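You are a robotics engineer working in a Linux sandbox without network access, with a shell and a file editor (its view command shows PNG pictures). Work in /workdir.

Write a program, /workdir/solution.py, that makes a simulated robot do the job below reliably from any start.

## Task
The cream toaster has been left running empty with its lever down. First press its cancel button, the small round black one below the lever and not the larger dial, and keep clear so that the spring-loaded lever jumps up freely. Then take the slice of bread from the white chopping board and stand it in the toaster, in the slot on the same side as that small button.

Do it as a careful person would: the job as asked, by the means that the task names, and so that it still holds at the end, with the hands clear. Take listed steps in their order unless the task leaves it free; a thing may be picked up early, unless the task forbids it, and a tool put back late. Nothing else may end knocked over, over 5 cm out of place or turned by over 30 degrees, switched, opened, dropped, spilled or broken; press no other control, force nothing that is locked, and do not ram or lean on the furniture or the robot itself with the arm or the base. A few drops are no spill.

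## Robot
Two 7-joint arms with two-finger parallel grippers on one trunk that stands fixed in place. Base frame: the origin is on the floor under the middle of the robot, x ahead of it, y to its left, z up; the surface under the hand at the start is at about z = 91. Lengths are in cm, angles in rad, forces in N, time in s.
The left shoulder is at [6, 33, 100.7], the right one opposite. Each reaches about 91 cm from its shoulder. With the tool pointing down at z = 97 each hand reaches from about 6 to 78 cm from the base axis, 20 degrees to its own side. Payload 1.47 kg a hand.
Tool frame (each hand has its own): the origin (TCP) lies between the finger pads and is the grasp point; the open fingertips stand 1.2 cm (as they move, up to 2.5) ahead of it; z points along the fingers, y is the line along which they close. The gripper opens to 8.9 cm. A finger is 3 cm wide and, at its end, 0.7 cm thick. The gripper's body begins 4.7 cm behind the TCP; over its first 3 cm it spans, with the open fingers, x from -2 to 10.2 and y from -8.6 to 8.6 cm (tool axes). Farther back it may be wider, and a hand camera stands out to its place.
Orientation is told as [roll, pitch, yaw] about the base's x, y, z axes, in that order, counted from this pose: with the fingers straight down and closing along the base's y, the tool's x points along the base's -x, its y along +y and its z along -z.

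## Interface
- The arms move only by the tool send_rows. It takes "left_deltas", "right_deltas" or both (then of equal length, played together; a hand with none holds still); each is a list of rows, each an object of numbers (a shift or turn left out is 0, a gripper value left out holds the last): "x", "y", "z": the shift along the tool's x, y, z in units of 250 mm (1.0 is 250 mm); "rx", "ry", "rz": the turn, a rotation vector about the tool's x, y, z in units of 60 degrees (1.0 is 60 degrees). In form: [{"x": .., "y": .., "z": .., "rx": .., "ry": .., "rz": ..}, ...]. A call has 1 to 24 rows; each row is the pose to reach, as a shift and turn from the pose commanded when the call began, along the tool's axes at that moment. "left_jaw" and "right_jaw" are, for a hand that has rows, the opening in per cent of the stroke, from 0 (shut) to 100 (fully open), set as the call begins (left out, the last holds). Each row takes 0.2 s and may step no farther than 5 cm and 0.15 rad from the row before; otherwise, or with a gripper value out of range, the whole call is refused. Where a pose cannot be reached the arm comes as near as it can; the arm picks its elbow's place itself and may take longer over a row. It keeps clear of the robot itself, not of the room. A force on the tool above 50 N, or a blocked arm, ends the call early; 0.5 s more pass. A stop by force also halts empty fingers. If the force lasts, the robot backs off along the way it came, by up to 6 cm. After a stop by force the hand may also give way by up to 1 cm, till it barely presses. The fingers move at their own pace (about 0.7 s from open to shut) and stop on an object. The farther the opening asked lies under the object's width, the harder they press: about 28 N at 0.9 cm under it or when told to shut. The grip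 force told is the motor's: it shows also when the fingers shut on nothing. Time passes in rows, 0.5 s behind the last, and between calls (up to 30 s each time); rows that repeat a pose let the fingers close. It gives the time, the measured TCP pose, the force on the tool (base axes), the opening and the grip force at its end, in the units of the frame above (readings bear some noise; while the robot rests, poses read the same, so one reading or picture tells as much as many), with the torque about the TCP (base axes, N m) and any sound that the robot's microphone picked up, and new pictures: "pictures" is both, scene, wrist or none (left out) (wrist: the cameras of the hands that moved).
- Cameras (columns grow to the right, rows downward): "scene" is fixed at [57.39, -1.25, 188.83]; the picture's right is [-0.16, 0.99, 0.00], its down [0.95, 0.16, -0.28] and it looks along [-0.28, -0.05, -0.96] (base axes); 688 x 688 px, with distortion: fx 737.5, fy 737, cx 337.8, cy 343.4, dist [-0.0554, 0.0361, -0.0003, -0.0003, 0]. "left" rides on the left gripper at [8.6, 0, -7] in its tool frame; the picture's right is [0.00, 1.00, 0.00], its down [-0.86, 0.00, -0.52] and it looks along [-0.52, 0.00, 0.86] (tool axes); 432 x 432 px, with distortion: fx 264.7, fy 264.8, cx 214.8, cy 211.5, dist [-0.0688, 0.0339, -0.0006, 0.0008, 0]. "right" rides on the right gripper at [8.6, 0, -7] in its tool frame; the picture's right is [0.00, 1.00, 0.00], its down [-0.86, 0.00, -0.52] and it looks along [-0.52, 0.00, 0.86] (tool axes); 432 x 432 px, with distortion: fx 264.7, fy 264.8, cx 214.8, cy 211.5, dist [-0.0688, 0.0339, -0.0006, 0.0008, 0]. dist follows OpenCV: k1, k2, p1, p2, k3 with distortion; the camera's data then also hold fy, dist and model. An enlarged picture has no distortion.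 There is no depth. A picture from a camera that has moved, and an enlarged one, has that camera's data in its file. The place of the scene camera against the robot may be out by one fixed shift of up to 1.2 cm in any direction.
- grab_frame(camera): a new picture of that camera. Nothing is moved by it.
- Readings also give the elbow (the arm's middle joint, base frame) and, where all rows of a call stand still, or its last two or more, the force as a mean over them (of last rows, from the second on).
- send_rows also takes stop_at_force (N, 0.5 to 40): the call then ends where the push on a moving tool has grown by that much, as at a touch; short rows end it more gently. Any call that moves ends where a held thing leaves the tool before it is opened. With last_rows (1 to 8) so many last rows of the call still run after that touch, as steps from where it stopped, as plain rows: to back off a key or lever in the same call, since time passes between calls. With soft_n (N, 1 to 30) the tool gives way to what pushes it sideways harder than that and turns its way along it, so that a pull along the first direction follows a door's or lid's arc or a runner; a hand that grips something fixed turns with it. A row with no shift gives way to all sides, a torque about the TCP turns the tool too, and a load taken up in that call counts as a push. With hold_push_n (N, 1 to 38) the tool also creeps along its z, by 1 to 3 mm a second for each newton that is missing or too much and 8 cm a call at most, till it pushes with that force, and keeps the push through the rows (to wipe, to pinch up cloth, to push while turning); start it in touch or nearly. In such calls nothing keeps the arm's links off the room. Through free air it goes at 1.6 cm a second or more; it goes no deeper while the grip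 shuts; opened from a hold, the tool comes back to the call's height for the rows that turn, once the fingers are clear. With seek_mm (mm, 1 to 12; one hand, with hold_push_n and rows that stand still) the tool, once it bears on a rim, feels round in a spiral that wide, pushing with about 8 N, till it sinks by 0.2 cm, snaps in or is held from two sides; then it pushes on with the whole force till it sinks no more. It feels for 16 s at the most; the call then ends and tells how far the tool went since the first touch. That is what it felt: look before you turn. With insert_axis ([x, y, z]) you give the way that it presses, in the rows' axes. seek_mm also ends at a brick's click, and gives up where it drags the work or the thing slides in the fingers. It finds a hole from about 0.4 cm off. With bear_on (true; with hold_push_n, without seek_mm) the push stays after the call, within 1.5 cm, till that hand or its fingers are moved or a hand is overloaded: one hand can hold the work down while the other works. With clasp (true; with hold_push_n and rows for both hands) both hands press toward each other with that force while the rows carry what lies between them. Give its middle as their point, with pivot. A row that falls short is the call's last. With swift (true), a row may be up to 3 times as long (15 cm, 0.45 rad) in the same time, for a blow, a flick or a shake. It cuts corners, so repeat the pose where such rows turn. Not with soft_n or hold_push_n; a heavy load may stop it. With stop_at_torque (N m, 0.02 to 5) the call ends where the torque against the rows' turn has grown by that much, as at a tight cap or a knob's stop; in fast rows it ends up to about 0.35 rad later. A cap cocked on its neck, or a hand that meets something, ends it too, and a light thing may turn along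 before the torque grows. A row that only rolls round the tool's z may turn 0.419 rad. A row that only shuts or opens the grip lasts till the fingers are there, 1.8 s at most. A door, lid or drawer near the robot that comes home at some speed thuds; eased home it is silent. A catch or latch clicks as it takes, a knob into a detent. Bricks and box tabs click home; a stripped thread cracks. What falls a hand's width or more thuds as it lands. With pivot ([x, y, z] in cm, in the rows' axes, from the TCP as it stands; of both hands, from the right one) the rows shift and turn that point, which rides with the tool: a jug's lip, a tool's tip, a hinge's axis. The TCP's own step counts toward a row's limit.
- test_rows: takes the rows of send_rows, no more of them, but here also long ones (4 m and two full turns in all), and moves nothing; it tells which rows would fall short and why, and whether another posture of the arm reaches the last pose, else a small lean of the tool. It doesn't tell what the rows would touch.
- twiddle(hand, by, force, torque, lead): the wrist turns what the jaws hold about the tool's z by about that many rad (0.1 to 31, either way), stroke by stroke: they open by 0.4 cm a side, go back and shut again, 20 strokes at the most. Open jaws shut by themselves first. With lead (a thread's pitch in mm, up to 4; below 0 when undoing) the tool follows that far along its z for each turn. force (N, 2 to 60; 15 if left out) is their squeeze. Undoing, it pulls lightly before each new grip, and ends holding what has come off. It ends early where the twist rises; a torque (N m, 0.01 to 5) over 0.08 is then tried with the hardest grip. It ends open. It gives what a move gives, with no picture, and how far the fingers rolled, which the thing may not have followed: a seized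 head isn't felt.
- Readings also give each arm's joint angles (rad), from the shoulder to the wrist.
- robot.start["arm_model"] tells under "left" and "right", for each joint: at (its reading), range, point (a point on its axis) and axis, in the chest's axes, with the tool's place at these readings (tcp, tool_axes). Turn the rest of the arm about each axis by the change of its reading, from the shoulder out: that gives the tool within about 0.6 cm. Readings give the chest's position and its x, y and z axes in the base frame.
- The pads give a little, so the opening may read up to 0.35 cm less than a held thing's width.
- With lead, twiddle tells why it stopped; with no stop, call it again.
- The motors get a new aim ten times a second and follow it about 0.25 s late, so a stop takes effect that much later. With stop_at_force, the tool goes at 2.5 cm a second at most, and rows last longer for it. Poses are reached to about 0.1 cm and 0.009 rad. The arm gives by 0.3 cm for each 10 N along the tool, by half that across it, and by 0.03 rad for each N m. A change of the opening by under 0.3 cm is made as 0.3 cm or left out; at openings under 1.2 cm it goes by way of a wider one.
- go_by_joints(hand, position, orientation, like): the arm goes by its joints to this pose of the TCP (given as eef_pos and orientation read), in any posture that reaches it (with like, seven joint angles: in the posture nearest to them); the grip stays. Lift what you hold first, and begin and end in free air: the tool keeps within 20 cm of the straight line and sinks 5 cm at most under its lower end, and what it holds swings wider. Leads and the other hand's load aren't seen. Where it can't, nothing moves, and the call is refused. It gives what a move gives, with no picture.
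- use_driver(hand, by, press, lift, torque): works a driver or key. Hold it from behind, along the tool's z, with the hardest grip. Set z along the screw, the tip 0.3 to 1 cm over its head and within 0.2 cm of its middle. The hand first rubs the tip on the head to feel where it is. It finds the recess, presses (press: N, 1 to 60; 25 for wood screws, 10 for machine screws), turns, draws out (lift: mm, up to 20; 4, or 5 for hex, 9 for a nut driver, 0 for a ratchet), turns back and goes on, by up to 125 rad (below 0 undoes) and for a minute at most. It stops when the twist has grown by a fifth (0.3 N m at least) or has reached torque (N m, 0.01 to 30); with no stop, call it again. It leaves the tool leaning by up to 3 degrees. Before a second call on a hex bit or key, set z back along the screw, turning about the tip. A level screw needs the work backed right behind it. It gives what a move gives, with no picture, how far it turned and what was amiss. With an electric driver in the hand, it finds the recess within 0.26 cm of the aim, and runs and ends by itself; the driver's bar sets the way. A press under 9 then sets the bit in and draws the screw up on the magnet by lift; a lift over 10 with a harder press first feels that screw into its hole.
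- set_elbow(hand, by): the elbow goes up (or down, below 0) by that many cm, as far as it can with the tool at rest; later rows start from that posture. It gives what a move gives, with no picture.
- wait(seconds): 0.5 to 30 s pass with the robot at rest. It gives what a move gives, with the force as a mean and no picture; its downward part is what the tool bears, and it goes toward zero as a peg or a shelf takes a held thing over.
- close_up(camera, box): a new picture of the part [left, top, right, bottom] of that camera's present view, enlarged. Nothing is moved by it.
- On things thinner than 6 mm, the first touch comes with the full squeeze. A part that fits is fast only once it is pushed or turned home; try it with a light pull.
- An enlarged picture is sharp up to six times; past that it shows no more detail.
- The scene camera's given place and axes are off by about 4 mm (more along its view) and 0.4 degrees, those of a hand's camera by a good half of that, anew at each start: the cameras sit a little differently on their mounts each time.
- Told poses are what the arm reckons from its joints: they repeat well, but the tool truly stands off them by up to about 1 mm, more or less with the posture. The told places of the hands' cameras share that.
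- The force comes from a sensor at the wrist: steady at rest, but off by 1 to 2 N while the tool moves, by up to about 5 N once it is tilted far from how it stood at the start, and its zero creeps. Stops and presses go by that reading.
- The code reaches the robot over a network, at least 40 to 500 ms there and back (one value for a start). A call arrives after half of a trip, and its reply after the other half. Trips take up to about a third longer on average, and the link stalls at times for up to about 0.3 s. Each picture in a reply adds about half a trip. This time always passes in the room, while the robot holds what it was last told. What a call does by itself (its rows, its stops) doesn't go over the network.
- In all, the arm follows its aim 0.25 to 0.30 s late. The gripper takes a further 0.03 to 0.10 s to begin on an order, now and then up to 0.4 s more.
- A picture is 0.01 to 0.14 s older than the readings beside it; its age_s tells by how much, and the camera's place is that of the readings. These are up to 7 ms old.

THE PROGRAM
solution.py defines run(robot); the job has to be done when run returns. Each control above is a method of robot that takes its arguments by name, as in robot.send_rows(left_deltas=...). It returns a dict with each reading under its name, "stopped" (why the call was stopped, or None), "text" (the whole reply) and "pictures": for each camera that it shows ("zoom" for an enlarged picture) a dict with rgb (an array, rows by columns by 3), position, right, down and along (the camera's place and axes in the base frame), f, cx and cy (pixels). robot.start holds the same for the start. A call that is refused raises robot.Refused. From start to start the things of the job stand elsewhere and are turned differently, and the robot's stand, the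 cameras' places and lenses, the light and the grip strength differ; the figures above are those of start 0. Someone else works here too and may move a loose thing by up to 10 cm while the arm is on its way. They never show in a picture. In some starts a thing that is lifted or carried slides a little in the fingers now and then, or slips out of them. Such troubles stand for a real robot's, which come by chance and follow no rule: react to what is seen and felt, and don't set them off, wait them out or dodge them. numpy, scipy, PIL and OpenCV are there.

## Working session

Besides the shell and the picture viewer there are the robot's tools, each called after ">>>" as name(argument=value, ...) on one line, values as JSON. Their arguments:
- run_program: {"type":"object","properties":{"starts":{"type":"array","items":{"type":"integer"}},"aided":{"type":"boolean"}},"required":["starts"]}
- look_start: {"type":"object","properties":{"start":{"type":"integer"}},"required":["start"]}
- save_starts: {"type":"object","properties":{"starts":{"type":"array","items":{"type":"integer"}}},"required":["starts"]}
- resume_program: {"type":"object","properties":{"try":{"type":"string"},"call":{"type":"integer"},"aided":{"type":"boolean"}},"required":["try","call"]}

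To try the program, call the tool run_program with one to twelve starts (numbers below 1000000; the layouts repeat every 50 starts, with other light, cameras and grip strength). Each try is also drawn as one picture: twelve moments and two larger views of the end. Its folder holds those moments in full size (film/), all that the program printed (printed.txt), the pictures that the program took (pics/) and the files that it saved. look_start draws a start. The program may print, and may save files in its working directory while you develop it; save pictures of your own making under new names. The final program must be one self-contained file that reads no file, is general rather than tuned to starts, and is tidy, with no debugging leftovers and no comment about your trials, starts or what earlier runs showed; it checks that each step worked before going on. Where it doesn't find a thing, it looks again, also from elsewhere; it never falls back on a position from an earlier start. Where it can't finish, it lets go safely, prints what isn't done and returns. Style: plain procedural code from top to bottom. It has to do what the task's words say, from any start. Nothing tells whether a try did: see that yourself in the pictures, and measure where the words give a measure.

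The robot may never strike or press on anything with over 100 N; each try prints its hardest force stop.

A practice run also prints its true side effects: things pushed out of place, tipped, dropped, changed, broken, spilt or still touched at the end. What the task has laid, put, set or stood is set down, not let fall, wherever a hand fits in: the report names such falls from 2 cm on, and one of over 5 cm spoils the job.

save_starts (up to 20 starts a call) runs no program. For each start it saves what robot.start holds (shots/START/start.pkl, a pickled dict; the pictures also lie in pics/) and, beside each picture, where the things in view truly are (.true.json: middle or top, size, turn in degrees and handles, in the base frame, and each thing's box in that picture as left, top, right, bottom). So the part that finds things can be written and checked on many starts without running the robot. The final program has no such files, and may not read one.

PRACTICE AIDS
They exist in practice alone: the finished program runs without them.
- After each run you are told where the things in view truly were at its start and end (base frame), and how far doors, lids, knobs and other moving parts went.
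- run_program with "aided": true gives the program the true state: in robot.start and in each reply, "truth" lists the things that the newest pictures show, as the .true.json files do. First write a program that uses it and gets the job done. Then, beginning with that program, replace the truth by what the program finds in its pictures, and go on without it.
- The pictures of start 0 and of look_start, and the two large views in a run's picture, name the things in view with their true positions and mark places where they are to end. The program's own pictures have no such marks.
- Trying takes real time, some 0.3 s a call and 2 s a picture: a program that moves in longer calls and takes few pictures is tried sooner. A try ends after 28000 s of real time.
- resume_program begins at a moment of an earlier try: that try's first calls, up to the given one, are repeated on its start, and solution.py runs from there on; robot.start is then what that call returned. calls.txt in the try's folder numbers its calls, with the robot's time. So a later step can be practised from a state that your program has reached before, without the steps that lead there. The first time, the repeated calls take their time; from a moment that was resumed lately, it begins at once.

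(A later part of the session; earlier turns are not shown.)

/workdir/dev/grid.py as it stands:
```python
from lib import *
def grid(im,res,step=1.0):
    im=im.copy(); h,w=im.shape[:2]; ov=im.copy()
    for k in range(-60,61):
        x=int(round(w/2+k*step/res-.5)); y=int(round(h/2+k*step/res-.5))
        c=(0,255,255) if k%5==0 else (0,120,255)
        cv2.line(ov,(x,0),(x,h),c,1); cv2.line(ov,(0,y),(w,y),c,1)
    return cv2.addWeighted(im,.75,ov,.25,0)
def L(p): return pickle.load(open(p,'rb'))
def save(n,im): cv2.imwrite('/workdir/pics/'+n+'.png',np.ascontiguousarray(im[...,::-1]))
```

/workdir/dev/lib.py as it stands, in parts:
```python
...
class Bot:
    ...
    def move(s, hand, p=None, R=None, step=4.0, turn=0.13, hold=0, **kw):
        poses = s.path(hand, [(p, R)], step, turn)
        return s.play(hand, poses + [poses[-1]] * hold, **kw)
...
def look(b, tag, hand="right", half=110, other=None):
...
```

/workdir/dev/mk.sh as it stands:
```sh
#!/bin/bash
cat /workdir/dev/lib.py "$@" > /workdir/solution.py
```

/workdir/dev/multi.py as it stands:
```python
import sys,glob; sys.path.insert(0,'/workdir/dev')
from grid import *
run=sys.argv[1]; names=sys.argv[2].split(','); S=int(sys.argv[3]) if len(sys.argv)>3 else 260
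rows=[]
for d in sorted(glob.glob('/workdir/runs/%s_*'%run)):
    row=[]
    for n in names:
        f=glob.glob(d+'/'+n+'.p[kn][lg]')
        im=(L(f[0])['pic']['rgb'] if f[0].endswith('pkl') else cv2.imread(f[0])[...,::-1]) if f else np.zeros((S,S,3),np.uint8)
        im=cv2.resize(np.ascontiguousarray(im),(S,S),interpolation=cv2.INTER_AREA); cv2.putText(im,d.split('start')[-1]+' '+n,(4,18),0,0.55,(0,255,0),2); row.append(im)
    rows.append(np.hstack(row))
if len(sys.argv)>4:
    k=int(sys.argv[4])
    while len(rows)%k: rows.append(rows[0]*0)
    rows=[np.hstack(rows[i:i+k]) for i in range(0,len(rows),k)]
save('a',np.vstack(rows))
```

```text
tip height at touch 0.686821466790235
     floor bread [32.8, -27.2, 92.6] 93.2 board [43.1, -18.5, 91.4] toaster [58.2, 15.0, 100.5]
     under bread [32.8, -26.8, 92.6] 93.2 board [43.1, -18.5, 91.4] toaster [58.2, 15.0, 100.5]
pinch 35.7 [33.58, -32.27, 94.2] w 0.92 g 1.5 q [0.532, -0.681, -1.094, 2.651, 0.342, 1.215, -0.471]
     pinch bread [32.8, -26.4, 92.6] 93.6 board [43.1, -18.5, 91.4] toaster [58.2, 15.0, 100.5]
     lift bread [33.4, -20.4, 100.3] 105.7 board [43.1, -18.5, 91.4] toaster [58.2, 15.0, 100.5]
lift 41.0 [34.1, -20.96, 106.83] w 0.88 g 0.6 q [0.391, -0.592, 0.01, 2.283, 0.005, 1.449, 0.452]
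BITE 0.965435260760998
H 43.8 [46.99, -19.45, 107.02] w 0.88 g 0.8 q [0.264, -0.159, 0.052, 1.916, 0.007, 1.388, 0.92]
far 48.5 [36.66, -12.28, 105.19] w 8.87 g 0.0 q [-0.276, -0.574, 1.183, 2.503, -0.351, -0.168, 0.916]
     H bread [46.7, -18.7, 100.4] 105.8 board [43.1, -18.5, 91.4] toaster [58.2, 15.0, 100.5]
both 53.4 [42.68, -15.85, 101.83] w 0.99 g 2.3 q [-0.822, -0.557, 1.634, 2.316, -0.353, -0.272, 0.927]
     left bread [46.5, -18.9, 99.8] 105.6 board [43.1, -18.5, 91.4] toaster [58.2, 15.0, 100.5]
turned 66.8 [40.06, 11.98, 123.49] w 0.95 g 2.3 q [-0.302, -0.15, 0.735, 1.367, 0.106, 1.885, -2.684]
     before bread [47.4, 17.9, 119.6] 125.8 board [43.1, -18.5, 91.4] toaster [58.2, 15.0, 100.5]
over 70.5 [56.85, 17.7, 123.82] w 0.95 g 2.2 q [-0.387, -0.01, 0.728, 1.391, -0.12, 1.396, -2.801]
     over bread [57.8, 18.0, 118.5] 124.7 board [43.1, -18.5, 91.4] toaster [58.2, 15.0, 100.5]
     in1 bread [57.8, 17.7, 114.0] 120.2 board [43.1, -18.5, 91.4] toaster [58.2, 15.0, 100.5]
in 75.4 [56.81, 17.72, 113.75] w 0.95 g 2.2 q [-0.382, -0.133, 0.668, 1.794, -0.031, 1.084, -2.834]
     in3 bread [57.8, 17.8, 108.7] 114.7 board [43.1, -18.5, 91.4] toaster [58.2, 15.0, 100.5]
     out bread [55.3, 17.0, 108.5] 114.2 board [43.1, -18.5, 91.4] toaster [58.2, 15.0, 100.5]

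start 28: the program ran to its end; ended at 95 s after 56 calls; force stops 0; side effects: none; picture: runs/019_start28/film.png
truly, at the start (base frame, cm): toaster cancel button middle [44.5, 23.0, 94.8], slid to -0.0 (shut 0.0, open 0.2); slice of bread middle [47.6, -8.3, 92.6]; left toaster slot top [58.2, 22.8, 95.5], turned 0.0 degrees; toaster browning dial middle [44.1, 17.0, 94.8], turned to 100.0 degrees (shut 0.0, open 250.0); chopping board middle [57.5, -8.3, 91.4], turned 87.0 degrees; toaster lever middle [55.1, 20.0, 96.1], slid to 7.52 (shut 0.0, open 7.6); toaster middle [58.2, 20.0, 100.5], turned -90.0 degrees
truly, at the end (base frame, cm): toaster cancel button middle [44.5, 23.0, 94.8], slid to -0.0 (shut 0.0, open 0.2); slice of bread middle [55.7, 22.0, 108.5]; toaster lever middle [55.1, 20.0, 103.6], slid to -0.0 (shut 0.0, open 7.6); toaster browning dial middle [44.2, 17.0, 94.8], turned to 100.0 degrees (shut 0.0, open 250.0); toaster middle [58.2, 20.0, 100.5], turned -90.0 degrees; chopping board middle [57.5, -8.3, 91.4], turned 87.0 degrees
truly, parts that move: toaster cancel button slides from 0 (shut) to 2 (open) mm: -0 at the start, -0 to 1 on the way, -0 at the end; toaster browning dial turns from 0 (shut) to 250 (open) degrees: 100 at the start, 100 to 100 on the way, 100 at the end; toaster lever slides from 0 (shut) to 76 (open) mm: 75.2 at the start, -0 to 75.2 on the way, -0 at the end; island chest top drawer slides from 0 (shut) to 440 (open) mm: 0 at the start, 0 to 0 on the way, 0 at the end
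top 3.7 [40.23, 19.92, 123.06] w 8.89 g 0.1 q [1.304, -0.546, -0.515, 1.738, -0.445, 1.702, -2.41]
  ! left stopped: stopped in row 9 (left hand): the force on the tool changed by as much off 0.67 ['heard: pop, click']
[ 0.12688802 -0.01439811 -0.03063341] [-2.1, 0.9, -0.3]
lever -0.0
     top bread [47.6, -8.3, 92.6] 93.2 board [57.5, -8.3, 91.4] toaster [58.2, 20.0, 100.5]
     dragged bread [47.2, -17.0, 92.6] 93.2 board [57.5, -8.3, 91.4] toaster [58.2, 20.0, 100.5]
  ! right stopped: stopped in row 8 (right hand): the force on the tool changed by as muc off 0.26 []
tip height at touch 0.6968214667902402
     floor bread [47.2, -17.0, 92.6] 93.2 board [57.5, -8.3, 91.4] toaster [58.2, 20.0, 100.5]
     under bread [47.2, -16.6, 92.6] 93.2 board [57.5, -8.3, 91.4] toaster [58.2, 20.0, 100.5]
pinch 44.1 [47.92, -22.06, 94.17] w 1.05 g 1.0 q [0.051, 0.01, -0.232, 2.316, 1.045, 1.26, -0.71]
     pinch bread [47.2, -16.3, 92.6] 93.6 board [57.5, -8.3, 91.4] toaster [58.2, 20.0, 100.5]
     lift bread [47.7, -10.4, 100.2] 105.6 board [57.5, -8.3, 91.4] toaster [58.2, 20.0, 100.5]
lift 49.9 [48.48, -10.77, 106.88] w 1.01 g 0.2 q [0.255, 0.002, 0.229, 1.747, -0.002, 1.395, 0.538]
BITE 0.8154352607609923
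H 52.7 [48.52, -9.34, 107.04] w 1.01 g 0.6 q [0.272, 0.026, 0.241, 1.716, -0.007, 1.401, 1.121]
far 56.7 [38.14, -2.08, 105.2] w 8.89 g 0.0 q [0.232, -0.517, 0.707, 2.772, 0.25, -0.257, 0.169]
     H bread [48.2, -8.6, 100.4] 105.7 board [57.5, -8.3, 91.4] toaster [58.2, 20.0, 100.5]
both 62.6 [44.14, -5.72, 101.89] w 1.09 g 1.5 q [-0.44, -0.274, 1.297, 2.592, 0.185, -0.417, 0.173]
     left bread [48.0, -8.7, 99.7] 105.5 board [57.5, -8.3, 91.4] toaster [58.2, 20.0, 100.5]
turned 77.3 [40.03, 12.01, 123.49] w 1.09 g 1.1 q [0.052, -0.124, 0.44, 1.374, 0.051, 1.876, -2.634]
     before bread [47.2, 22.6, 119.5] 125.7 board [57.5, -8.3, 91.4] toaster [58.2, 20.0, 100.5]
over 81.9 [56.81, 22.69, 123.82] w 1.09 g 0.7 q [-0.08, -0.061, 0.304, 1.449, -0.07, 1.381, -2.916]
     over bread [57.6, 22.6, 118.5] 124.7 board [57.5, -8.3, 91.4] toaster [58.2, 20.0, 100.5]
     in1 bread [57.6, 22.8, 114.0] 120.2 board [57.5, -8.3, 91.4] toaster [58.2, 20.0, 100.5]
in 87.7 [56.79, 22.85, 113.81] w 1.09 g 1.1 q [-0.073, -0.161, 0.276, 1.85, -0.037, 1.066, -2.922]
     in3 bread [57.7, 22.8, 108.6] 114.6 board [57.5, -8.3, 91.4] toaster [58.2, 20.0, 100.5]
     out bread [55.7, 22.0, 108.5] 114.3 board [57.5, -8.3, 91.4] toaster [58.2, 20.0, 100.5]

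start 33: the program ran to its end; ended at 78 s after 56 calls; force stops 0; side effects: none; picture: runs/019_start33/film.png
truly, at the start (base frame, cm): toaster cancel button middle [44.5, 13.0, 94.8], slid to -0.0 (shut 0.0, open 0.2); slice of bread middle [47.6, -17.5, 92.6]; left toaster slot top [58.2, 12.8, 95.5], turned 0.0 degrees; toaster browning dial middle [44.2, 7.0, 94.8], turned to 100.0 degrees (shut 0.0, open 250.0); toaster middle [58.2, 10.0, 100.5], turned -90.0 degrees; chopping board middle [57.5, -17.5, 91.4], turned 87.0 degrees; toaster lever middle [55.1, 10.0, 96.1], slid to 7.52 (shut 0.0, open 7.6)
truly, at the end (base frame, cm): toaster cancel button middle [44.5, 13.0, 94.8], slid to -0.0 (shut 0.0, open 0.2); slice of bread middle [55.4, 12.0, 108.5]; left toaster slot top [58.2, 12.8, 103.0], turned 0.0 degrees; toaster lever middle [55.1, 10.0, 103.6], slid to -0.0 (shut 0.0, open 7.6); toaster browning dial middle [44.2, 7.0, 94.8], turned to 100.0 degrees (shut 0.0, open 250.0); toaster middle [58.2, 10.0, 100.5], turned -90.0 degrees; chopping board middle [57.5, -17.5, 91.4], turned 87.0 degrees
truly, parts that move: toaster cancel button slides from 0 (shut) to 2 (open) mm: -0 at the start, -0 to 0.7 on the way, -0 at the end; toaster browning dial turns from 0 (shut) to 250 (open) degrees: 100 at the start, 100 to 100 on the way, 100 at the end; toaster lever slides from 0 (shut) to 76 (open) mm: 75.2 at the start, -0 to 75.2 on the way, -0 at the end; island chest top drawer slides from 0 (shut) to 440 (open) mm: 0 at the start, 0 to 0 on the way, 0 at the end
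top 2.7 [40.24, 9.98, 122.91] w 8.88 g 0.1 q [0.813, -0.269, -0.099, 1.614, -0.185, 1.609, -2.454]
  ! left stopped: stopped in row 9 (left hand): the force on the tool changed by as much off 0.77 ['heard: pop, click']
[ 0.03688802 -0.06439811 -0.03063341] [-2.8, 0.1, 0.1]
lever -0.0
     top bread [47.6, -17.5, 92.6] 93.2 board [57.5, -17.5, 91.4] toaster [58.2, 10.0, 100.5]
     dragged bread [47.1, -26.3, 92.6] 93.2 board [57.5, -17.5, 91.4] toaster [58.2, 10.0, 100.5]
  ! right stopped: stopped in row 8 (right hand): the force on the tool changed by as muc off 0.28 []
tip height at touch 0.7268214667902413
     floor bread [47.1, -26.3, 92.6] 93.2 board [57.5, -17.5, 91.4] toaster [58.2, 10.0, 100.5]
     under bread [47.2, -25.9, 92.6] 93.2 board [57.5, -17.5, 91.4] toaster [58.2, 10.0, 100.5]
pinch 33.9 [47.89, -31.37, 94.19] w 1.03 g 1.0 q [-0.019, 0.103, -0.405, 2.197, 0.93, 1.443, -0.799]
     pinch bread [47.2, -25.5, 92.6] 93.6 board [57.5, -17.5, 91.4] toaster [58.2, 10.0, 100.5]
     lift bread [47.9, -19.5, 100.3] 105.7 board [57.5, -17.5, 91.4] toaster [58.2, 10.0, 100.5]
lift 39.1 [48.53, -20.1, 106.9] w 1.03 g 0.6 q [0.202, -0.117, 0.084, 1.876, 0.014, 1.386, 0.339]
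BITE 0.8954352607609763
H 41.3 [48.62, -18.51, 106.99] w 1.03 g 0.9 q [0.19, -0.101, 0.129, 1.857, 0.017, 1.384, 0.927]
far 45.9 [38.15, -11.27, 105.14] w 8.88 g 0.1 q [-0.302, -0.539, 1.157, 2.503, -0.421, -0.195, 0.929]
     H bread [48.4, -17.8, 100.3] 105.7 board [57.5, -17.5, 91.4] toaster [58.2, 10.0, 100.5]
both 50.8 [44.4, -15.01, 101.87] w 1.08 g 2.1 q [-0.892, -0.555, 1.653, 2.307, -0.398, -0.312, 0.939]
     left bread [48.2, -17.9, 99.7] 105.6 board [57.5, -17.5, 91.4] toaster [58.2, 10.0, 100.5]
turned 63.1 [39.93, 11.99, 123.47] w 1.08 g 1.5 q [-0.302, -0.162, 0.726, 1.379, 0.115, 1.878, -2.686]
     before bread [47.2, 13.0, 119.6] 125.8 board [57.5, -17.5, 91.4] toaster [58.2, 10.0, 100.5]
over 67.3 [56.74, 12.87, 124.0] w 1.08 g 1.3 q [-0.333, 0.08, 0.841, 1.309, -0.243, 1.431, -2.649]
     over bread [57.7, 13.0, 118.8] 125.0 board [57.5, -17.5, 91.4] toaster [58.2, 10.0, 100.5]
     in1 bread [57.7, 12.9, 114.1] 120.3 board [57.5, -17.5, 91.4] toaster [58.2, 10.0, 100.5]
in 72.8 [56.74, 12.78, 113.84] w 1.08 g 1.0 q [-0.368, -0.063, 0.778, 1.728, -0.122, 1.101, -2.684]
     in3 bread [57.7, 12.9, 108.8] 114.8 board [57.5, -17.5, 91.4] toaster [58.2, 10.0, 100.5]
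     out bread [55.4, 12.0, 108.5] 114.2 board [57.5, -17.5, 91.4] toaster [58.2, 10.0, 100.5]

start 37: the program ran to its end; ended at 83 s after 56 calls; force stops 0; side effects: none; picture: runs/019_start37/film.png
truly, at the start (base frame, cm): toaster cancel button middle [44.5, 18.0, 94.8], slid to -0.0 (shut 0.0, open 0.2); slice of bread middle [47.6, -12.4, 92.6]; left toaster slot top [58.2, 17.8, 95.5], turned 0.0 degrees; toaster browning dial middle [44.1, 12.0, 94.8], turned to 100.0 degrees (shut 0.0, open 250.0); chopping board middle [57.5, -12.4, 91.4], turned 87.0 degrees; toaster middle [58.2, 15.0, 100.5], turned -90.0 degrees; toaster lever middle [55.1, 15.0, 96.1], slid to 7.52 (shut 0.0, open 7.6)
truly, at the end (base frame, cm): toaster cancel button middle [44.5, 18.0, 94.8], slid to -0.0 (shut 0.0, open 0.2); slice of bread middle [52.2, 11.8, 110.6]; left toaster slot top [58.2, 17.8, 103.0], turned 0.0 degrees; toaster lever middle [55.1, 15.0, 103.6], slid to -0.0 (shut 0.0, open 7.6); toaster browning dial middle [44.1, 12.0, 94.8], turned to 100.0 degrees (shut 0.0, open 250.0); toaster middle [58.2, 15.0, 100.5], turned -90.0 degrees; chopping board middle [57.5, -12.4, 91.4], turned 87.0 degrees
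truly, parts that move: toaster cancel button slides from 0 (shut) to 2 (open) mm: -0 at the start, -0 to 0.8 on the way, -0 at the end; toaster browning dial turns from 0 (shut) to 250 (open) degrees: 100 at the start, 100 to 100 on the way, 100 at the end; toaster lever slides from 0 (shut) to 76 (open) mm: 75.2 at the start, -0 to 75.2 on the way, -0 at the end
top 3.5 [40.23, 14.99, 122.94] w 8.88 g 0.2 q [0.892, -0.372, -0.227, 1.693, -0.229, 1.62, -2.501]
  ! left stopped: stopped in row 9 (left hand): the force on the tool changed by as much off 0.72 ['heard: pop, click']
[ 0.07688802 -0.04439811 -0.01063341] [-2.8, 0.2, 1.1]
lever -0.0
     top bread [47.6, -12.4, 92.6] 93.2 board [57.5, -12.4, 91.4] toaster [58.2, 15.0, 100.5]
     dragged bread [47.2, -21.1, 92.6] 93.2 board [57.5, -12.4, 91.4] toaster [58.2, 15.0, 100.5]
  ! right stopped: stopped in row 8 (right hand): the force on the tool changed by as muc off 0.30 []
tip height at touch 0.7268214667902413
     floor bread [47.2, -21.1, 92.6] 93.2 board [57.5, -12.4, 91.4] toaster [58.2, 15.0, 100.5]
     under bread [47.2, -20.7, 92.6] 93.2 board [57.5, -12.4, 91.4] toaster [58.2, 15.0, 100.5]
pinch 37.8 [47.93, -26.27, 94.21] w 0.89 g 1.4 q [0.007, 0.045, -0.3, 2.271, 0.988, 1.346, -0.752]
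     pinch bread [47.2, -20.4, 92.6] 93.6 board [57.5, -12.4, 91.4] toaster [58.2, 15.0, 100.5]
     lift bread [47.8, -14.4, 100.3] 105.7 board [57.5, -12.4, 91.4] toaster [58.2, 15.0, 100.5]
lift 43.2 [48.45, -14.92, 106.82] w 0.84 g 0.7 q [0.211, -0.061, 0.183, 1.817, 0.012, 1.386, 0.445]
BITE 0.9754352607609889
H 45.6 [48.5, -13.36, 107.01] w 0.84 g 1.3 q [0.215, -0.038, 0.213, 1.787, 0.009, 1.393, 1.035]
far 49.9 [38.21, -6.15, 105.16] w 8.83 g 0.1 q [-0.047, -0.527, 0.925, 2.669, -0.131, -0.241, 0.579]
     H bread [48.2, -12.7, 100.4] 105.8 board [57.5, -12.4, 91.4] toaster [58.2, 15.0, 100.5]
both 55.1 [44.11, -9.88, 101.93] w 1.08 g 2.1 q [-0.71, -0.422, 1.513, 2.48, -0.119, -0.368, 0.565]
     left bread [48.0, -12.8, 99.8] 105.7 board [57.5, -12.4, 91.4] toaster [58.2, 15.0, 100.5]
turned 68.2 [39.97, 12.01, 123.55] w 1.03 g 1.6 q [0.014, -0.127, 0.471, 1.372, 0.061, 1.878, -2.641]
     before bread [47.1, 18.0, 119.5] 125.6 board [57.5, -12.4, 91.4] toaster [58.2, 15.0, 100.5]
over 72.0 [56.76, 17.82, 123.82] w 1.03 g 1.7 q [-0.124, -0.014, 0.464, 1.396, -0.122, 1.396, -2.8]
     over bread [57.7, 17.8, 118.5] 124.7 board [57.5, -12.4, 91.4] toaster [58.2, 15.0, 100.5]
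     in1 bread [57.6, 17.8, 113.9] 120.1 board [57.5, -12.4, 91.4] toaster [58.2, 15.0, 100.5]
in 77.1 [56.7, 17.81, 113.76] w 1.03 g 1.4 q [-0.122, -0.119, 0.431, 1.799, -0.077, 1.086, -2.801]
     in3 bread [57.6, 17.8, 108.6] 114.6 board [57.5, -12.4, 91.4] toaster [58.2, 15.0, 100.5]
     out bread [54.4, 16.7, 113.4] 119.5 board [57.5, -12.4, 91.4] toaster [58.2, 15.0, 100.5]
```

```bash
cd /workdir; python3 dev/multi.py 019 c_in3,d_out 260 3
```

```text
(no output)
```

View /workdir/pics/a.png

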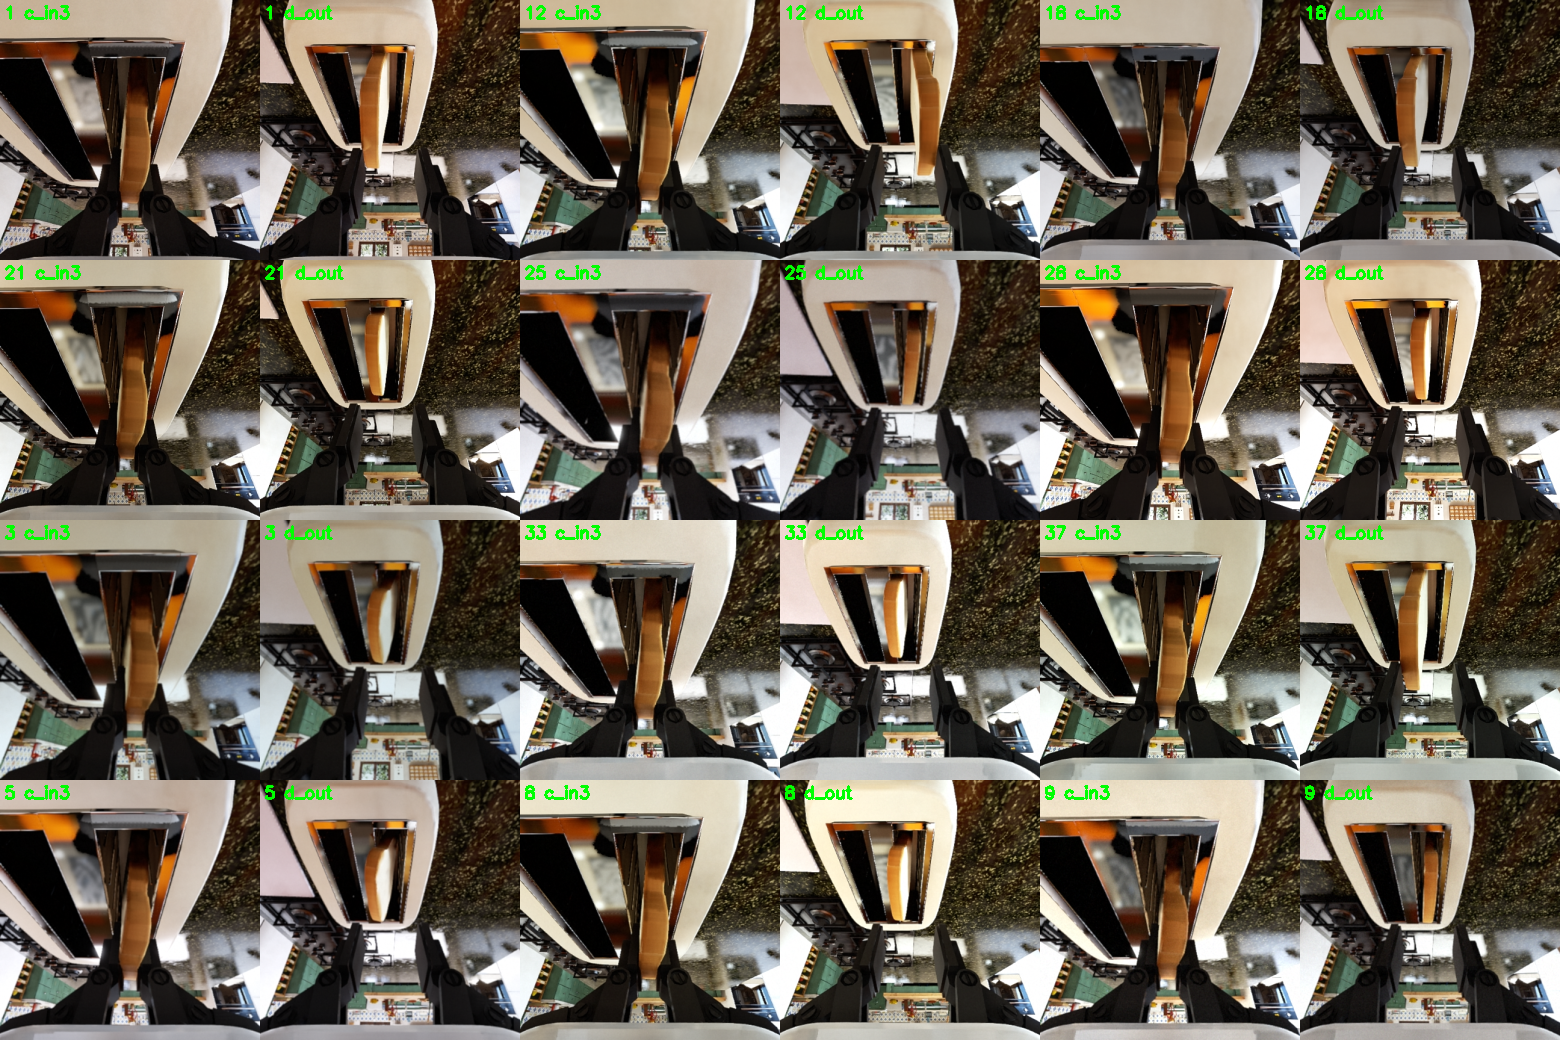

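```bash
cd /workdir; tail -9 runs/019_start1/calls.txt; cat > dev/e16.py <<'E'

def run(robot):
    b = Bot(robot)
    for w in (2.0, 3.0, 4.0, 5.5, 7.0, 8.9):
        b.move("left", jaw=w, hold=1); look(b, "w%d" % (10 * w), "left", 150)
    b.move("left", b.cmd["left"][0] + [-1, 0, 3]); look(b, "up3", "left", 150)
    b.move("left", b.cmd["left"][0] + [-2, 0, 5]); look(b, "up8", "left", 150)
E
dev/mk.sh dev/e16.py
```

```text
48 85.8 s grab_frame
49 88.5 s send_rows
50 88.9 s grab_frame
51 91.1 s send_rows
52 92.8 s send_rows
53 93.2 s grab_frame
54 96.0 s send_rows
55 96.4 s grab_frame
56 97.0 s grab_frame
```

```bash
cd /workdir; ls; ls dev; cat dev/lib.py; cat dev/mk.sh
```

```text
dev
pics
runs
shots
solution.py
start0
summ.py
e1.py
e10.py
e11.py
e12.py
e13.py
e14.py
e15.py
e16.py
e2.py
e3.py
e4.py
e5.py
e6.py
e7.py
e8.py
e9.py
grid.py
k1.py
k2.py
kin.py
lib.py
mk.sh
multi.py
sheet.py
import numpy as np, cv2, pickle, time
from scipy.spatial.transform import Rotation as Rot, Slerp

DOWN = np.diag([-1.0, 1.0, -1.0])
def unit(v):
    v = np.asarray(v, float); return v / np.linalg.norm(v)
def pose_of(r, hand):
    return np.array(r[hand + "_eef_pos"], float), Rot.from_euler("xyz", r[hand + "_orientation"]).as_matrix() @ DOWN
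def euler_of(R):
    return Rot.from_matrix(R @ DOWN.T).as_euler("xyz").tolist()
def frame(z, x):
    z = unit(z); x = np.asarray(x, float); x = unit(x - z * (x @ z))
    return np.column_stack([x, np.cross(z, x), z])
def aim(yaw, dip, roll=0.0):
    """tool pointing along azimuth yaw, dip below horizontal (deg); roll 0: camera on top, +90: camera to the right"""
    y, d = np.radians([yaw, dip])
    z = np.array([np.cos(y) * np.cos(d), np.sin(y) * np.cos(d), -np.sin(d)])
    x = np.array([np.cos(y) * np.sin(d), np.sin(y) * np.sin(d), np.cos(d)])
    return frame(z, x) @ Rot.from_euler("z", roll, degrees=True).as_matrix()
def tip_ahead(w):
    s = (w / 2 - 0.9) / 5.5
    return 5.91 + 5.5 * np.sqrt(1 - s * s) + 6.1 - 15.0

class Bot:
    def __init__(s, robot):
        s.robot = robot; s.r = robot.start; s.n = 0
        s.cmd = {h: pose_of(s.r, h) for h in ("left", "right")}
        s.truth = {}
        s.note(s.r)
    def note(s, r):
        if "left_eef_pos" in r: s.r = r
        for t in r.get("truth", []) or []:
            s.truth[t["name"]] = t
        return r
    def rows(s, hand, poses):
        p0, R0 = s.cmd[hand]; out = []
        for p, R in poses:
            d = R0.T @ (np.asarray(p) - p0) / 25.0
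            w = Rot.from_matrix(R0.T @ R).as_rotvec() / (np.pi / 3)
            out.append(dict(zip(("x", "y", "z", "rx", "ry", "rz"), map(float, [*d, *w]))))
        return out
    def path(s, hand, ways, step=4.0, turn=0.13):
        p0, R0 = s.cmd[hand]; out = []
        for p, R in ways:
            p = p0 if p is None else np.asarray(p, float); R = R0 if R is None else R
            w = Rot.from_matrix(R0.T @ R).as_rotvec()
            n = int(max(1, np.ceil(np.linalg.norm(p - p0) / step), np.ceil(np.linalg.norm(w) / turn)))
            for i in range(1, n + 1):
                out.append((p0 + (p - p0) * i / n, R0 @ Rot.from_rotvec(w * i / n).as_matrix()))
            p0, R0 = p, R
        return out
    def play(s, hand, poses, jaw=None, **kw):
        pics = kw.pop("pictures", None)
        for i in range(0, len(poses), 24):
            part = poses[i:i + 24]
            a = {hand + "_deltas": s.rows(hand, part)}; a.update(kw)
            if jaw is not None: a[hand + "_jaw"] = float(np.clip(jaw / 8.89 * 100, 0, 100))
            if pics and i + 24 >= len(poses): a["pictures"] = pics
            r = s.note(s.robot.send_rows(**a))
            p, R = pose_of(r, hand)
            off = np.linalg.norm(p - part[-1][0])
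            if r["stopped"] or off > 0.5 or "hold_push_n" in kw or "soft_n" in kw:
                print("  !", hand, "stopped:", (r["stopped"] or "")[:70], "off %.2f" % off, [l[:150] for l in r["text"].split("\n") if not l.startswith(("left_", "right_", "chest", "time", "stopped")) and "joints allow" not in l])
                s.cmd[hand] = (p, R); return r
            s.cmd[hand] = part[-1]
        return r
    def move(s, hand, p=None, R=None, step=4.0, turn=0.13, hold=0, **kw):
        poses = s.path(hand, [(p, R)], step, turn)
        return s.play(hand, poses + [poses[-1]] * hold, **kw)
    def joints(s, hand, p, R, like=None):
        a = dict(hand=hand, position=[float(v) for v in p], orientation=euler_of(R))
        if like is not None: a["like"] = [float(v) for v in like]
        r = s.note(s.robot.go_by_joints(**a)); s.cmd[hand] = pose_of(r, hand); return r
    def show(s, hand, tag=""):
        r = s.r
        print(tag, "t", r["time"], hand, r[hand + "_eef_pos"], r[hand + "_orientation"], "F", r[hand + "_contact_force"], "T", r[hand + "_torque"], "w", r[hand + "_width"], "g", r[hand + "_gripper_force"], "q", r[hand + "_joint angles"])
    def snap(s, cam, name=None, box=None):
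        r = s.note(s.robot.close_up(camera=cam, box=box) if box is not None else s.robot.grab_frame(camera=cam))
        pic = r["pictures"]["zoom" if box is not None else cam]
        if name:
            pickle.dump(dict(pic=pic, truth=dict(s.truth), r={k: v for k, v in s.r.items() if k != "pictures"}), open(name + ".pkl", "wb"))
        return pic
def cam_axes(pic):
    return np.array([pic["right"], pic["down"], pic["along"]], float)
def lens(pic):
    K = np.array([[pic["f"], 0, pic["cx"]], [0, pic.get("fy", pic["f"]), pic["cy"]], [0, 0, 1.0]])
    d = pic.get("dist")
    return K, np.zeros(5) if d is None else np.asarray(d, float)
def project(pic, P):
    P = np.asarray(P, float).reshape(-1, 3)
    c = (P - np.asarray(pic["position"], float)) @ cam_axes(pic).T
    K, d = lens(pic)
    x, y = c[:, 0] / c[:, 2], c[:, 1] / c[:, 2]
    r2 = x * x + y * y; k = 1 + d[0] * r2 + d[1] * r2 ** 2 + d[4] * r2 ** 3
    return np.column_stack([K[0, 0] * (x * k + 2 * d[2] * x * y + d[3] * (r2 + 2 * x * x)) + K[0, 2], K[1, 1] * (y * k + d[2] * (r2 + 2 * y * y) + 2 * d[3] * x * y) + K[1, 2]])
def rays(pic, uv):
    K, d = lens(pic)
    n = cv2.undistortPoints(np.asarray(uv, float).reshape(-1, 1, 2), K, d).reshape(-1, 2)
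    return np.column_stack([n, np.ones(len(n))]) @ cam_axes(pic)
def on_plane(pic, uv, z):
    v = rays(pic, uv); o = np.asarray(pic["position"], float)
    return o + v * ((z - o[2]) / v[:, 2])[:, None]
def rectify(pic, origin, ex, ey, w, h, res):
    """picture of a plane: columns along ex, rows along ey, centred at origin"""
    a = (np.arange(int(w / res)) + .5) * res - w / 2; b = (np.arange(int(h / res)) + .5) * res - h / 2
    A, B = np.meshgrid(a, b)
    P = np.asarray(origin, float) + A[..., None] * np.asarray(ex, float) + B[..., None] * np.asarray(ey, float)
    uv = project(pic, P).reshape(*A.shape, 2).astype(np.float32)
    return cv2.remap(pic["rgb"], uv[..., 0], uv[..., 1], cv2.INTER_CUBIC)
def box_at(pic, P, half):
    u, v = project(pic, P)[0]
    n = pic["rgb"].shape[0]
    u, v = int(np.clip(u, half, n - half)), int(np.clip(v, half, n - half))
    return [u - half, v - half, u + half, v + half]
UP = np.array([0, 0, 1.0])
def heading(a):
    return np.array([np.cos(np.radians(a)), np.sin(np.radians(a)), 0.0])
def jaw_pose(tip, az, dip, w, roll=90):
    """pose with the lower finger's inner tip edge at tip"""
    R = aim(az, dip, roll)
    n = heading(az) * np.sin(np.radians(dip)) + UP * np.cos(np.radians(dip))
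    return np.asarray(tip, float) + n * w / 2 - R[:, 2] * tip_ahead(w), R
def tb(b, tag=""):
    t = b.truth["slice of bread"]; print("   ", tag, "bread", t["centre"], t.get("top_z"), t.get("corners"), "board", b.truth.get("chopping board", {}).get("centre"))
_k = [0]
def look(b, tag, hand="right", half=110, other=None):
    p, R = pose_of(b.r, hand)
    r = b.robot.close_up(camera=hand, box=[215 - half, 250 - half, 215 + half, 250 + half]); b.note(r)
    cv2.imwrite("s%02d_%s.png" % (_k[0], tag), r["pictures"]["zoom"]["rgb"][..., ::-1])
    if other:
        pic = b.snap(other)
        pic = b.snap(other, None, box_at(pic, p + 4 * R[:, 2], 60))
        cv2.imwrite("s%02d_%s_o.png" % (_k[0], tag), pic["rgb"][..., ::-1])
    _k[0] += 1
    r = b.r; t = b.truth.get("slice of bread", {})
    print("%-10s" % tag, r[hand + "_eef_pos"], "F", r[hand + "_contact_force"], "w", r[hand + "_width"], "g", r[hand + "_gripper_force"], "| bread", t.get("centre"), t.get("top_z"))
#!/bin/bash
cat /workdir/dev/lib.py "$@" > /workdir/solution.py
```

```bash
cd /workdir; cat dev/e15.py; echo -----------; cat dev/e16.py
```

```text
def run(robot):
    b = Bot(robot)
    def tr(n): return np.array(b.truth[n]["centre"], float)
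    def tb(tag): print("    ", tag, "bread", b.truth["slice of bread"]["centre"], b.truth["slice of bread"]["top_z"], "board", b.truth.get("chopping board", {}).get("centre"), "toaster", b.truth["toaster"]["centre"])
    def sh(hand, tag): r = b.r; print(tag, r["time"], r[hand + "_eef_pos"], "w", r[hand + "_width"], "g", r[hand + "_gripper_force"], "q", r[hand + "_joint angles"])
    T = tr("toaster")
    b.move("right", [33, -24, 120], DOWN)
    b.move("left", [T[0] - 18, T[1], 123], aim(0, 76, 180), jaw=8.9); sh("left", "top"); b.snap("left", "t_top")
    T = tr("toaster")
    b.play("left", b.path("left", [([T[0] - 24, T[1], 114], None), ([T[0] - 23, T[1], 102], aim(0, 70, 180))])); b.snap("left", "t_front")
    B = np.array(b.truth["toaster cancel button"]["handles"][0])
    R = aim(-15, 56, 180)
    def at(P): return P - R[:, 2] * tip_ahead(0) + R[:, 0] * 1.5
    b.play("left", b.path("left", [(at(B + [-3, 0, 0]), R), (at(B + [-0.8, 0, 0]), R)], step=2), jaw=0)
    r = b.move("left", at(B + [0.8, 0, 0]), R, step=0.15, stop_at_force=3.5); print(pose_of(r, "left")[0] - at(B), r["left_contact_force"])
    b.move("left", at(B + [-3, 0, 0]), R)
    b.move("left", [T[0] - 23, T[1], 102], aim(0, 70, 180), jaw=8.9); b.snap("left", "t_after"); print("lever", b.truth["toaster lever"]["now"])
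    b.play("left", b.path("left", [([T[0] - 24, T[1], 114], None), ([T[0] - 18, T[1], 123], aim(0, 76, 180))])); b.snap("left", "t_top2"); b.snap("scene", "scene2")
    br = tr("slice of bread")
    az = 87; u = heading(az); v = heading(az - 90)
    R = aim(az, 90, 90); w = 3.0
    b.joints("right", [br[0] - 1, br[1] - 3, 111], R, like=[0, 0, 0, 2.0, 0.2, 1.2, 0.2]); b.snap("right", "b_top"); tb("top")
    br = tr("slice of bread"); bo = tr("chopping board")
    edge = bo @ u - 12.5
    shift = (edge - 1.9) - (br @ u - 5.0)
    p = np.array([br[0], br[1] + 1.0, 93.2 + tip_ahead(w) - 0.2])
    b.play("right", b.path("right", [(p + UP, R)]) + [(p + 0.5 * UP, R), (p, R)], jaw=w)
    b.move("right", p + shift * u, R, step=1.0)
    b.move("right", b.cmd["right"][0] + 12 * UP); b.snap("right", "b_top2"); tb("dragged")
    br = tr("slice of bread")
    e = br - 5.0 * u + 1.0 * v; e[2] = 91
    w = 2.6; dip = 34
    b.move("right", *jaw_pose(e - 1.5 * u + UP * 5, az, dip, w), jaw=w)
    b.move("right", *jaw_pose(e - 0.6 * u + UP * 1.2, az, dip, w))
    b.move("right", *jaw_pose(e - 0.6 * u + UP * 0.45, az, dip, w), step=0.1, stop_at_force=2.0)
    p, R = pose_of(b.r, "right")
    h = (p - jaw_pose(e - 0.6 * u, az, dip, w)[0])[2]
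    print("tip height at touch", h); h = np.clip(h, 0.68, 0.8); b.snap("right", "b_floor"); tb("floor")
    tip = e + h * UP + 1.3 * u
    b.move("right", *jaw_pose(tip, az, dip, w), step=0.4); b.snap("right", "b_under"); tb("under")
    b.move("right", jaw=1.4, hold=1)
    w = 1.0
    b.move("right", jaw=w, hold=2); sh("right", "pinch"); b.snap("right", "b_pinch"); tb("pinch")
    p, R = b.cmd["right"]; tip = p - jaw_pose([0, 0, 0], az, dip, w)[0]
    b.play("right", b.path("right", [jaw_pose(tip + 2 * UP + 0.6 * u, az, dip, w), jaw_pose(tip + 5 * UP + 3 * u, az, 55, w), jaw_pose(tip + 9.0 * UP + 8 * u, az, 90, w), jaw_pose(tip + 12.0 * UP + 9 * u, az, 90, w)], step=0.9, turn=0.08))
    b.snap("right", "b_lift"); tb("lift"); sh("right", "lift"); print("BITE", b.truth["slice of bread"]["centre"][2] + 5.0 - (b.r["right_eef_pos"][2] - tip_ahead(w)))
    a = -35; h = heading(a); n = heading(a + 90)
    H = np.array([max(47, bo[0] - 9), bo[1] - 1, 104.5])
    b.move("right", H + tip_ahead(w) * UP, aim(a, 90, 0), step=1.5, turn=0.08); sh("right", "H")
    RL = aim(a, 28, 0)
    G = H - 1.0 * h - 5.75 * h + 3.0 * h - 4.0 * UP
    b.joints("left", G - RL[:, 2] * 10, RL, like=[0.9, 0, 0, 2.4, 0, -0.3, 0.3]); sh("left", "far")
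    b.snap("left", "h_far"); tb("H")
    br = tr("slice of bread"); G = br - 2.75 * h + 0.3 * UP
    if br[2] < 96: print("LOST"); return
    b.move("left", G - RL[:, 2] * tip_ahead(1.1), RL, step=1.5, jaw=4.5)
    b.move("left", jaw=1.5, hold=1)
    b.move("left", jaw=1.05, hold=2); sh("left", "both"); b.snap("left", "h_both")
    b.move("right", jaw=3.5, hold=1)
    b.play("right", b.path("right", [(b.cmd["right"][0] + 6 * UP + 2 * h, None), ([40, -42, 115], aim(-10, 90, 0))])); b.snap("left", "h_left"); tb("left")
    def lp(tip, R): return np.asarray(tip, float) - R[:, 2] * tip_ahead(1.1), R
    b.play("left", b.path("left", [lp(G + 6 * UP - 3 * h, aim(a, 60, 0)), lp([38, 0, 118], aim(a, 90, 0)), lp([38, 8, 121], aim(-110, 90, 0)), lp([40, 12, 121], aim(-180, 90, 0))], step=2.5, turn=0.12)); sh("left", "turned")
    T = tr("toaster"); S = np.array([T[0], T[1] + 2.8, 0])
    RL = aim(0, 68, 180)
    b.move("left", *lp(S + [-11, 0, 122.5], RL), step=2.5, turn=0.1); b.snap("left", "c_before"); tb("before")
    T = tr("toaster"); S = np.array([T[0], T[1] + 2.8, 0])
    b.move("left", *lp(S + [-0.5, 0, 121.5], RL), step=2.5, turn=0.1); sh("left", "over"); b.snap("left", "c_over"); tb("over")
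    b.move("left", *lp(S + [-0.5, 0, 117], RL), step=0.7); b.snap("left", "c_in1"); tb("in1")
    b.move("left", *lp(S + [-0.5, 0, 111.4], RL), step=0.7); sh("left", "in"); b.snap("left", "c_in3"); tb("in3")
    b.move("left", jaw=4.0, hold=2)
    b.move("left", b.cmd["left"][0] + [-4, 0, 8]); b.snap("left", "d_out"); tb("out")
    b.move("left", [T[0] - 18, T[1], 123], aim(0, 76, 180), jaw=8.9); b.snap("left", "d_top"); b.snap("scene", "d_scene")
-----------

def run(robot):
    b = Bot(robot)
    for w in (2.0, 3.0, 4.0, 5.5, 7.0, 8.9):
        b.move("left", jaw=w, hold=1); look(b, "w%d" % (10 * w), "left", 150)
    b.move("left", b.cmd["left"][0] + [-1, 0, 3]); look(b, "up3", "left", 150)
    b.move("left", b.cmd["left"][0] + [-2, 0, 5]); look(b, "up8", "left", 150)
```

```bash
cd /workdir; sed -n 44,60p runs/019_start1/calls.txt | cut -c1-200; tail -5 solution.py
```

```text
44 80.2 s grab_frame
45 82.5 s send_rows
46 82.9 s grab_frame
47 85.4 s send_rows
48 85.8 s grab_frame
49 88.5 s send_rows
50 88.9 s grab_frame
51 91.1 s send_rows
52 92.8 s send_rows
53 93.2 s grab_frame
54 96.0 s send_rows
55 96.4 s grab_frame
56 97.0 s grab_frame
    b = Bot(robot)
    for w in (2.0, 3.0, 4.0, 5.5, 7.0, 8.9):
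        b.move("left", jaw=w, hold=1); look(b, "w%d" % (10 * w), "left", 150)
    b.move("left", b.cmd["left"][0] + [-1, 0, 3]); look(b, "up3", "left", 150)
    b.move("left", b.cmd["left"][0] + [-2, 0, 5]); look(b, "up8", "left", 150)
```

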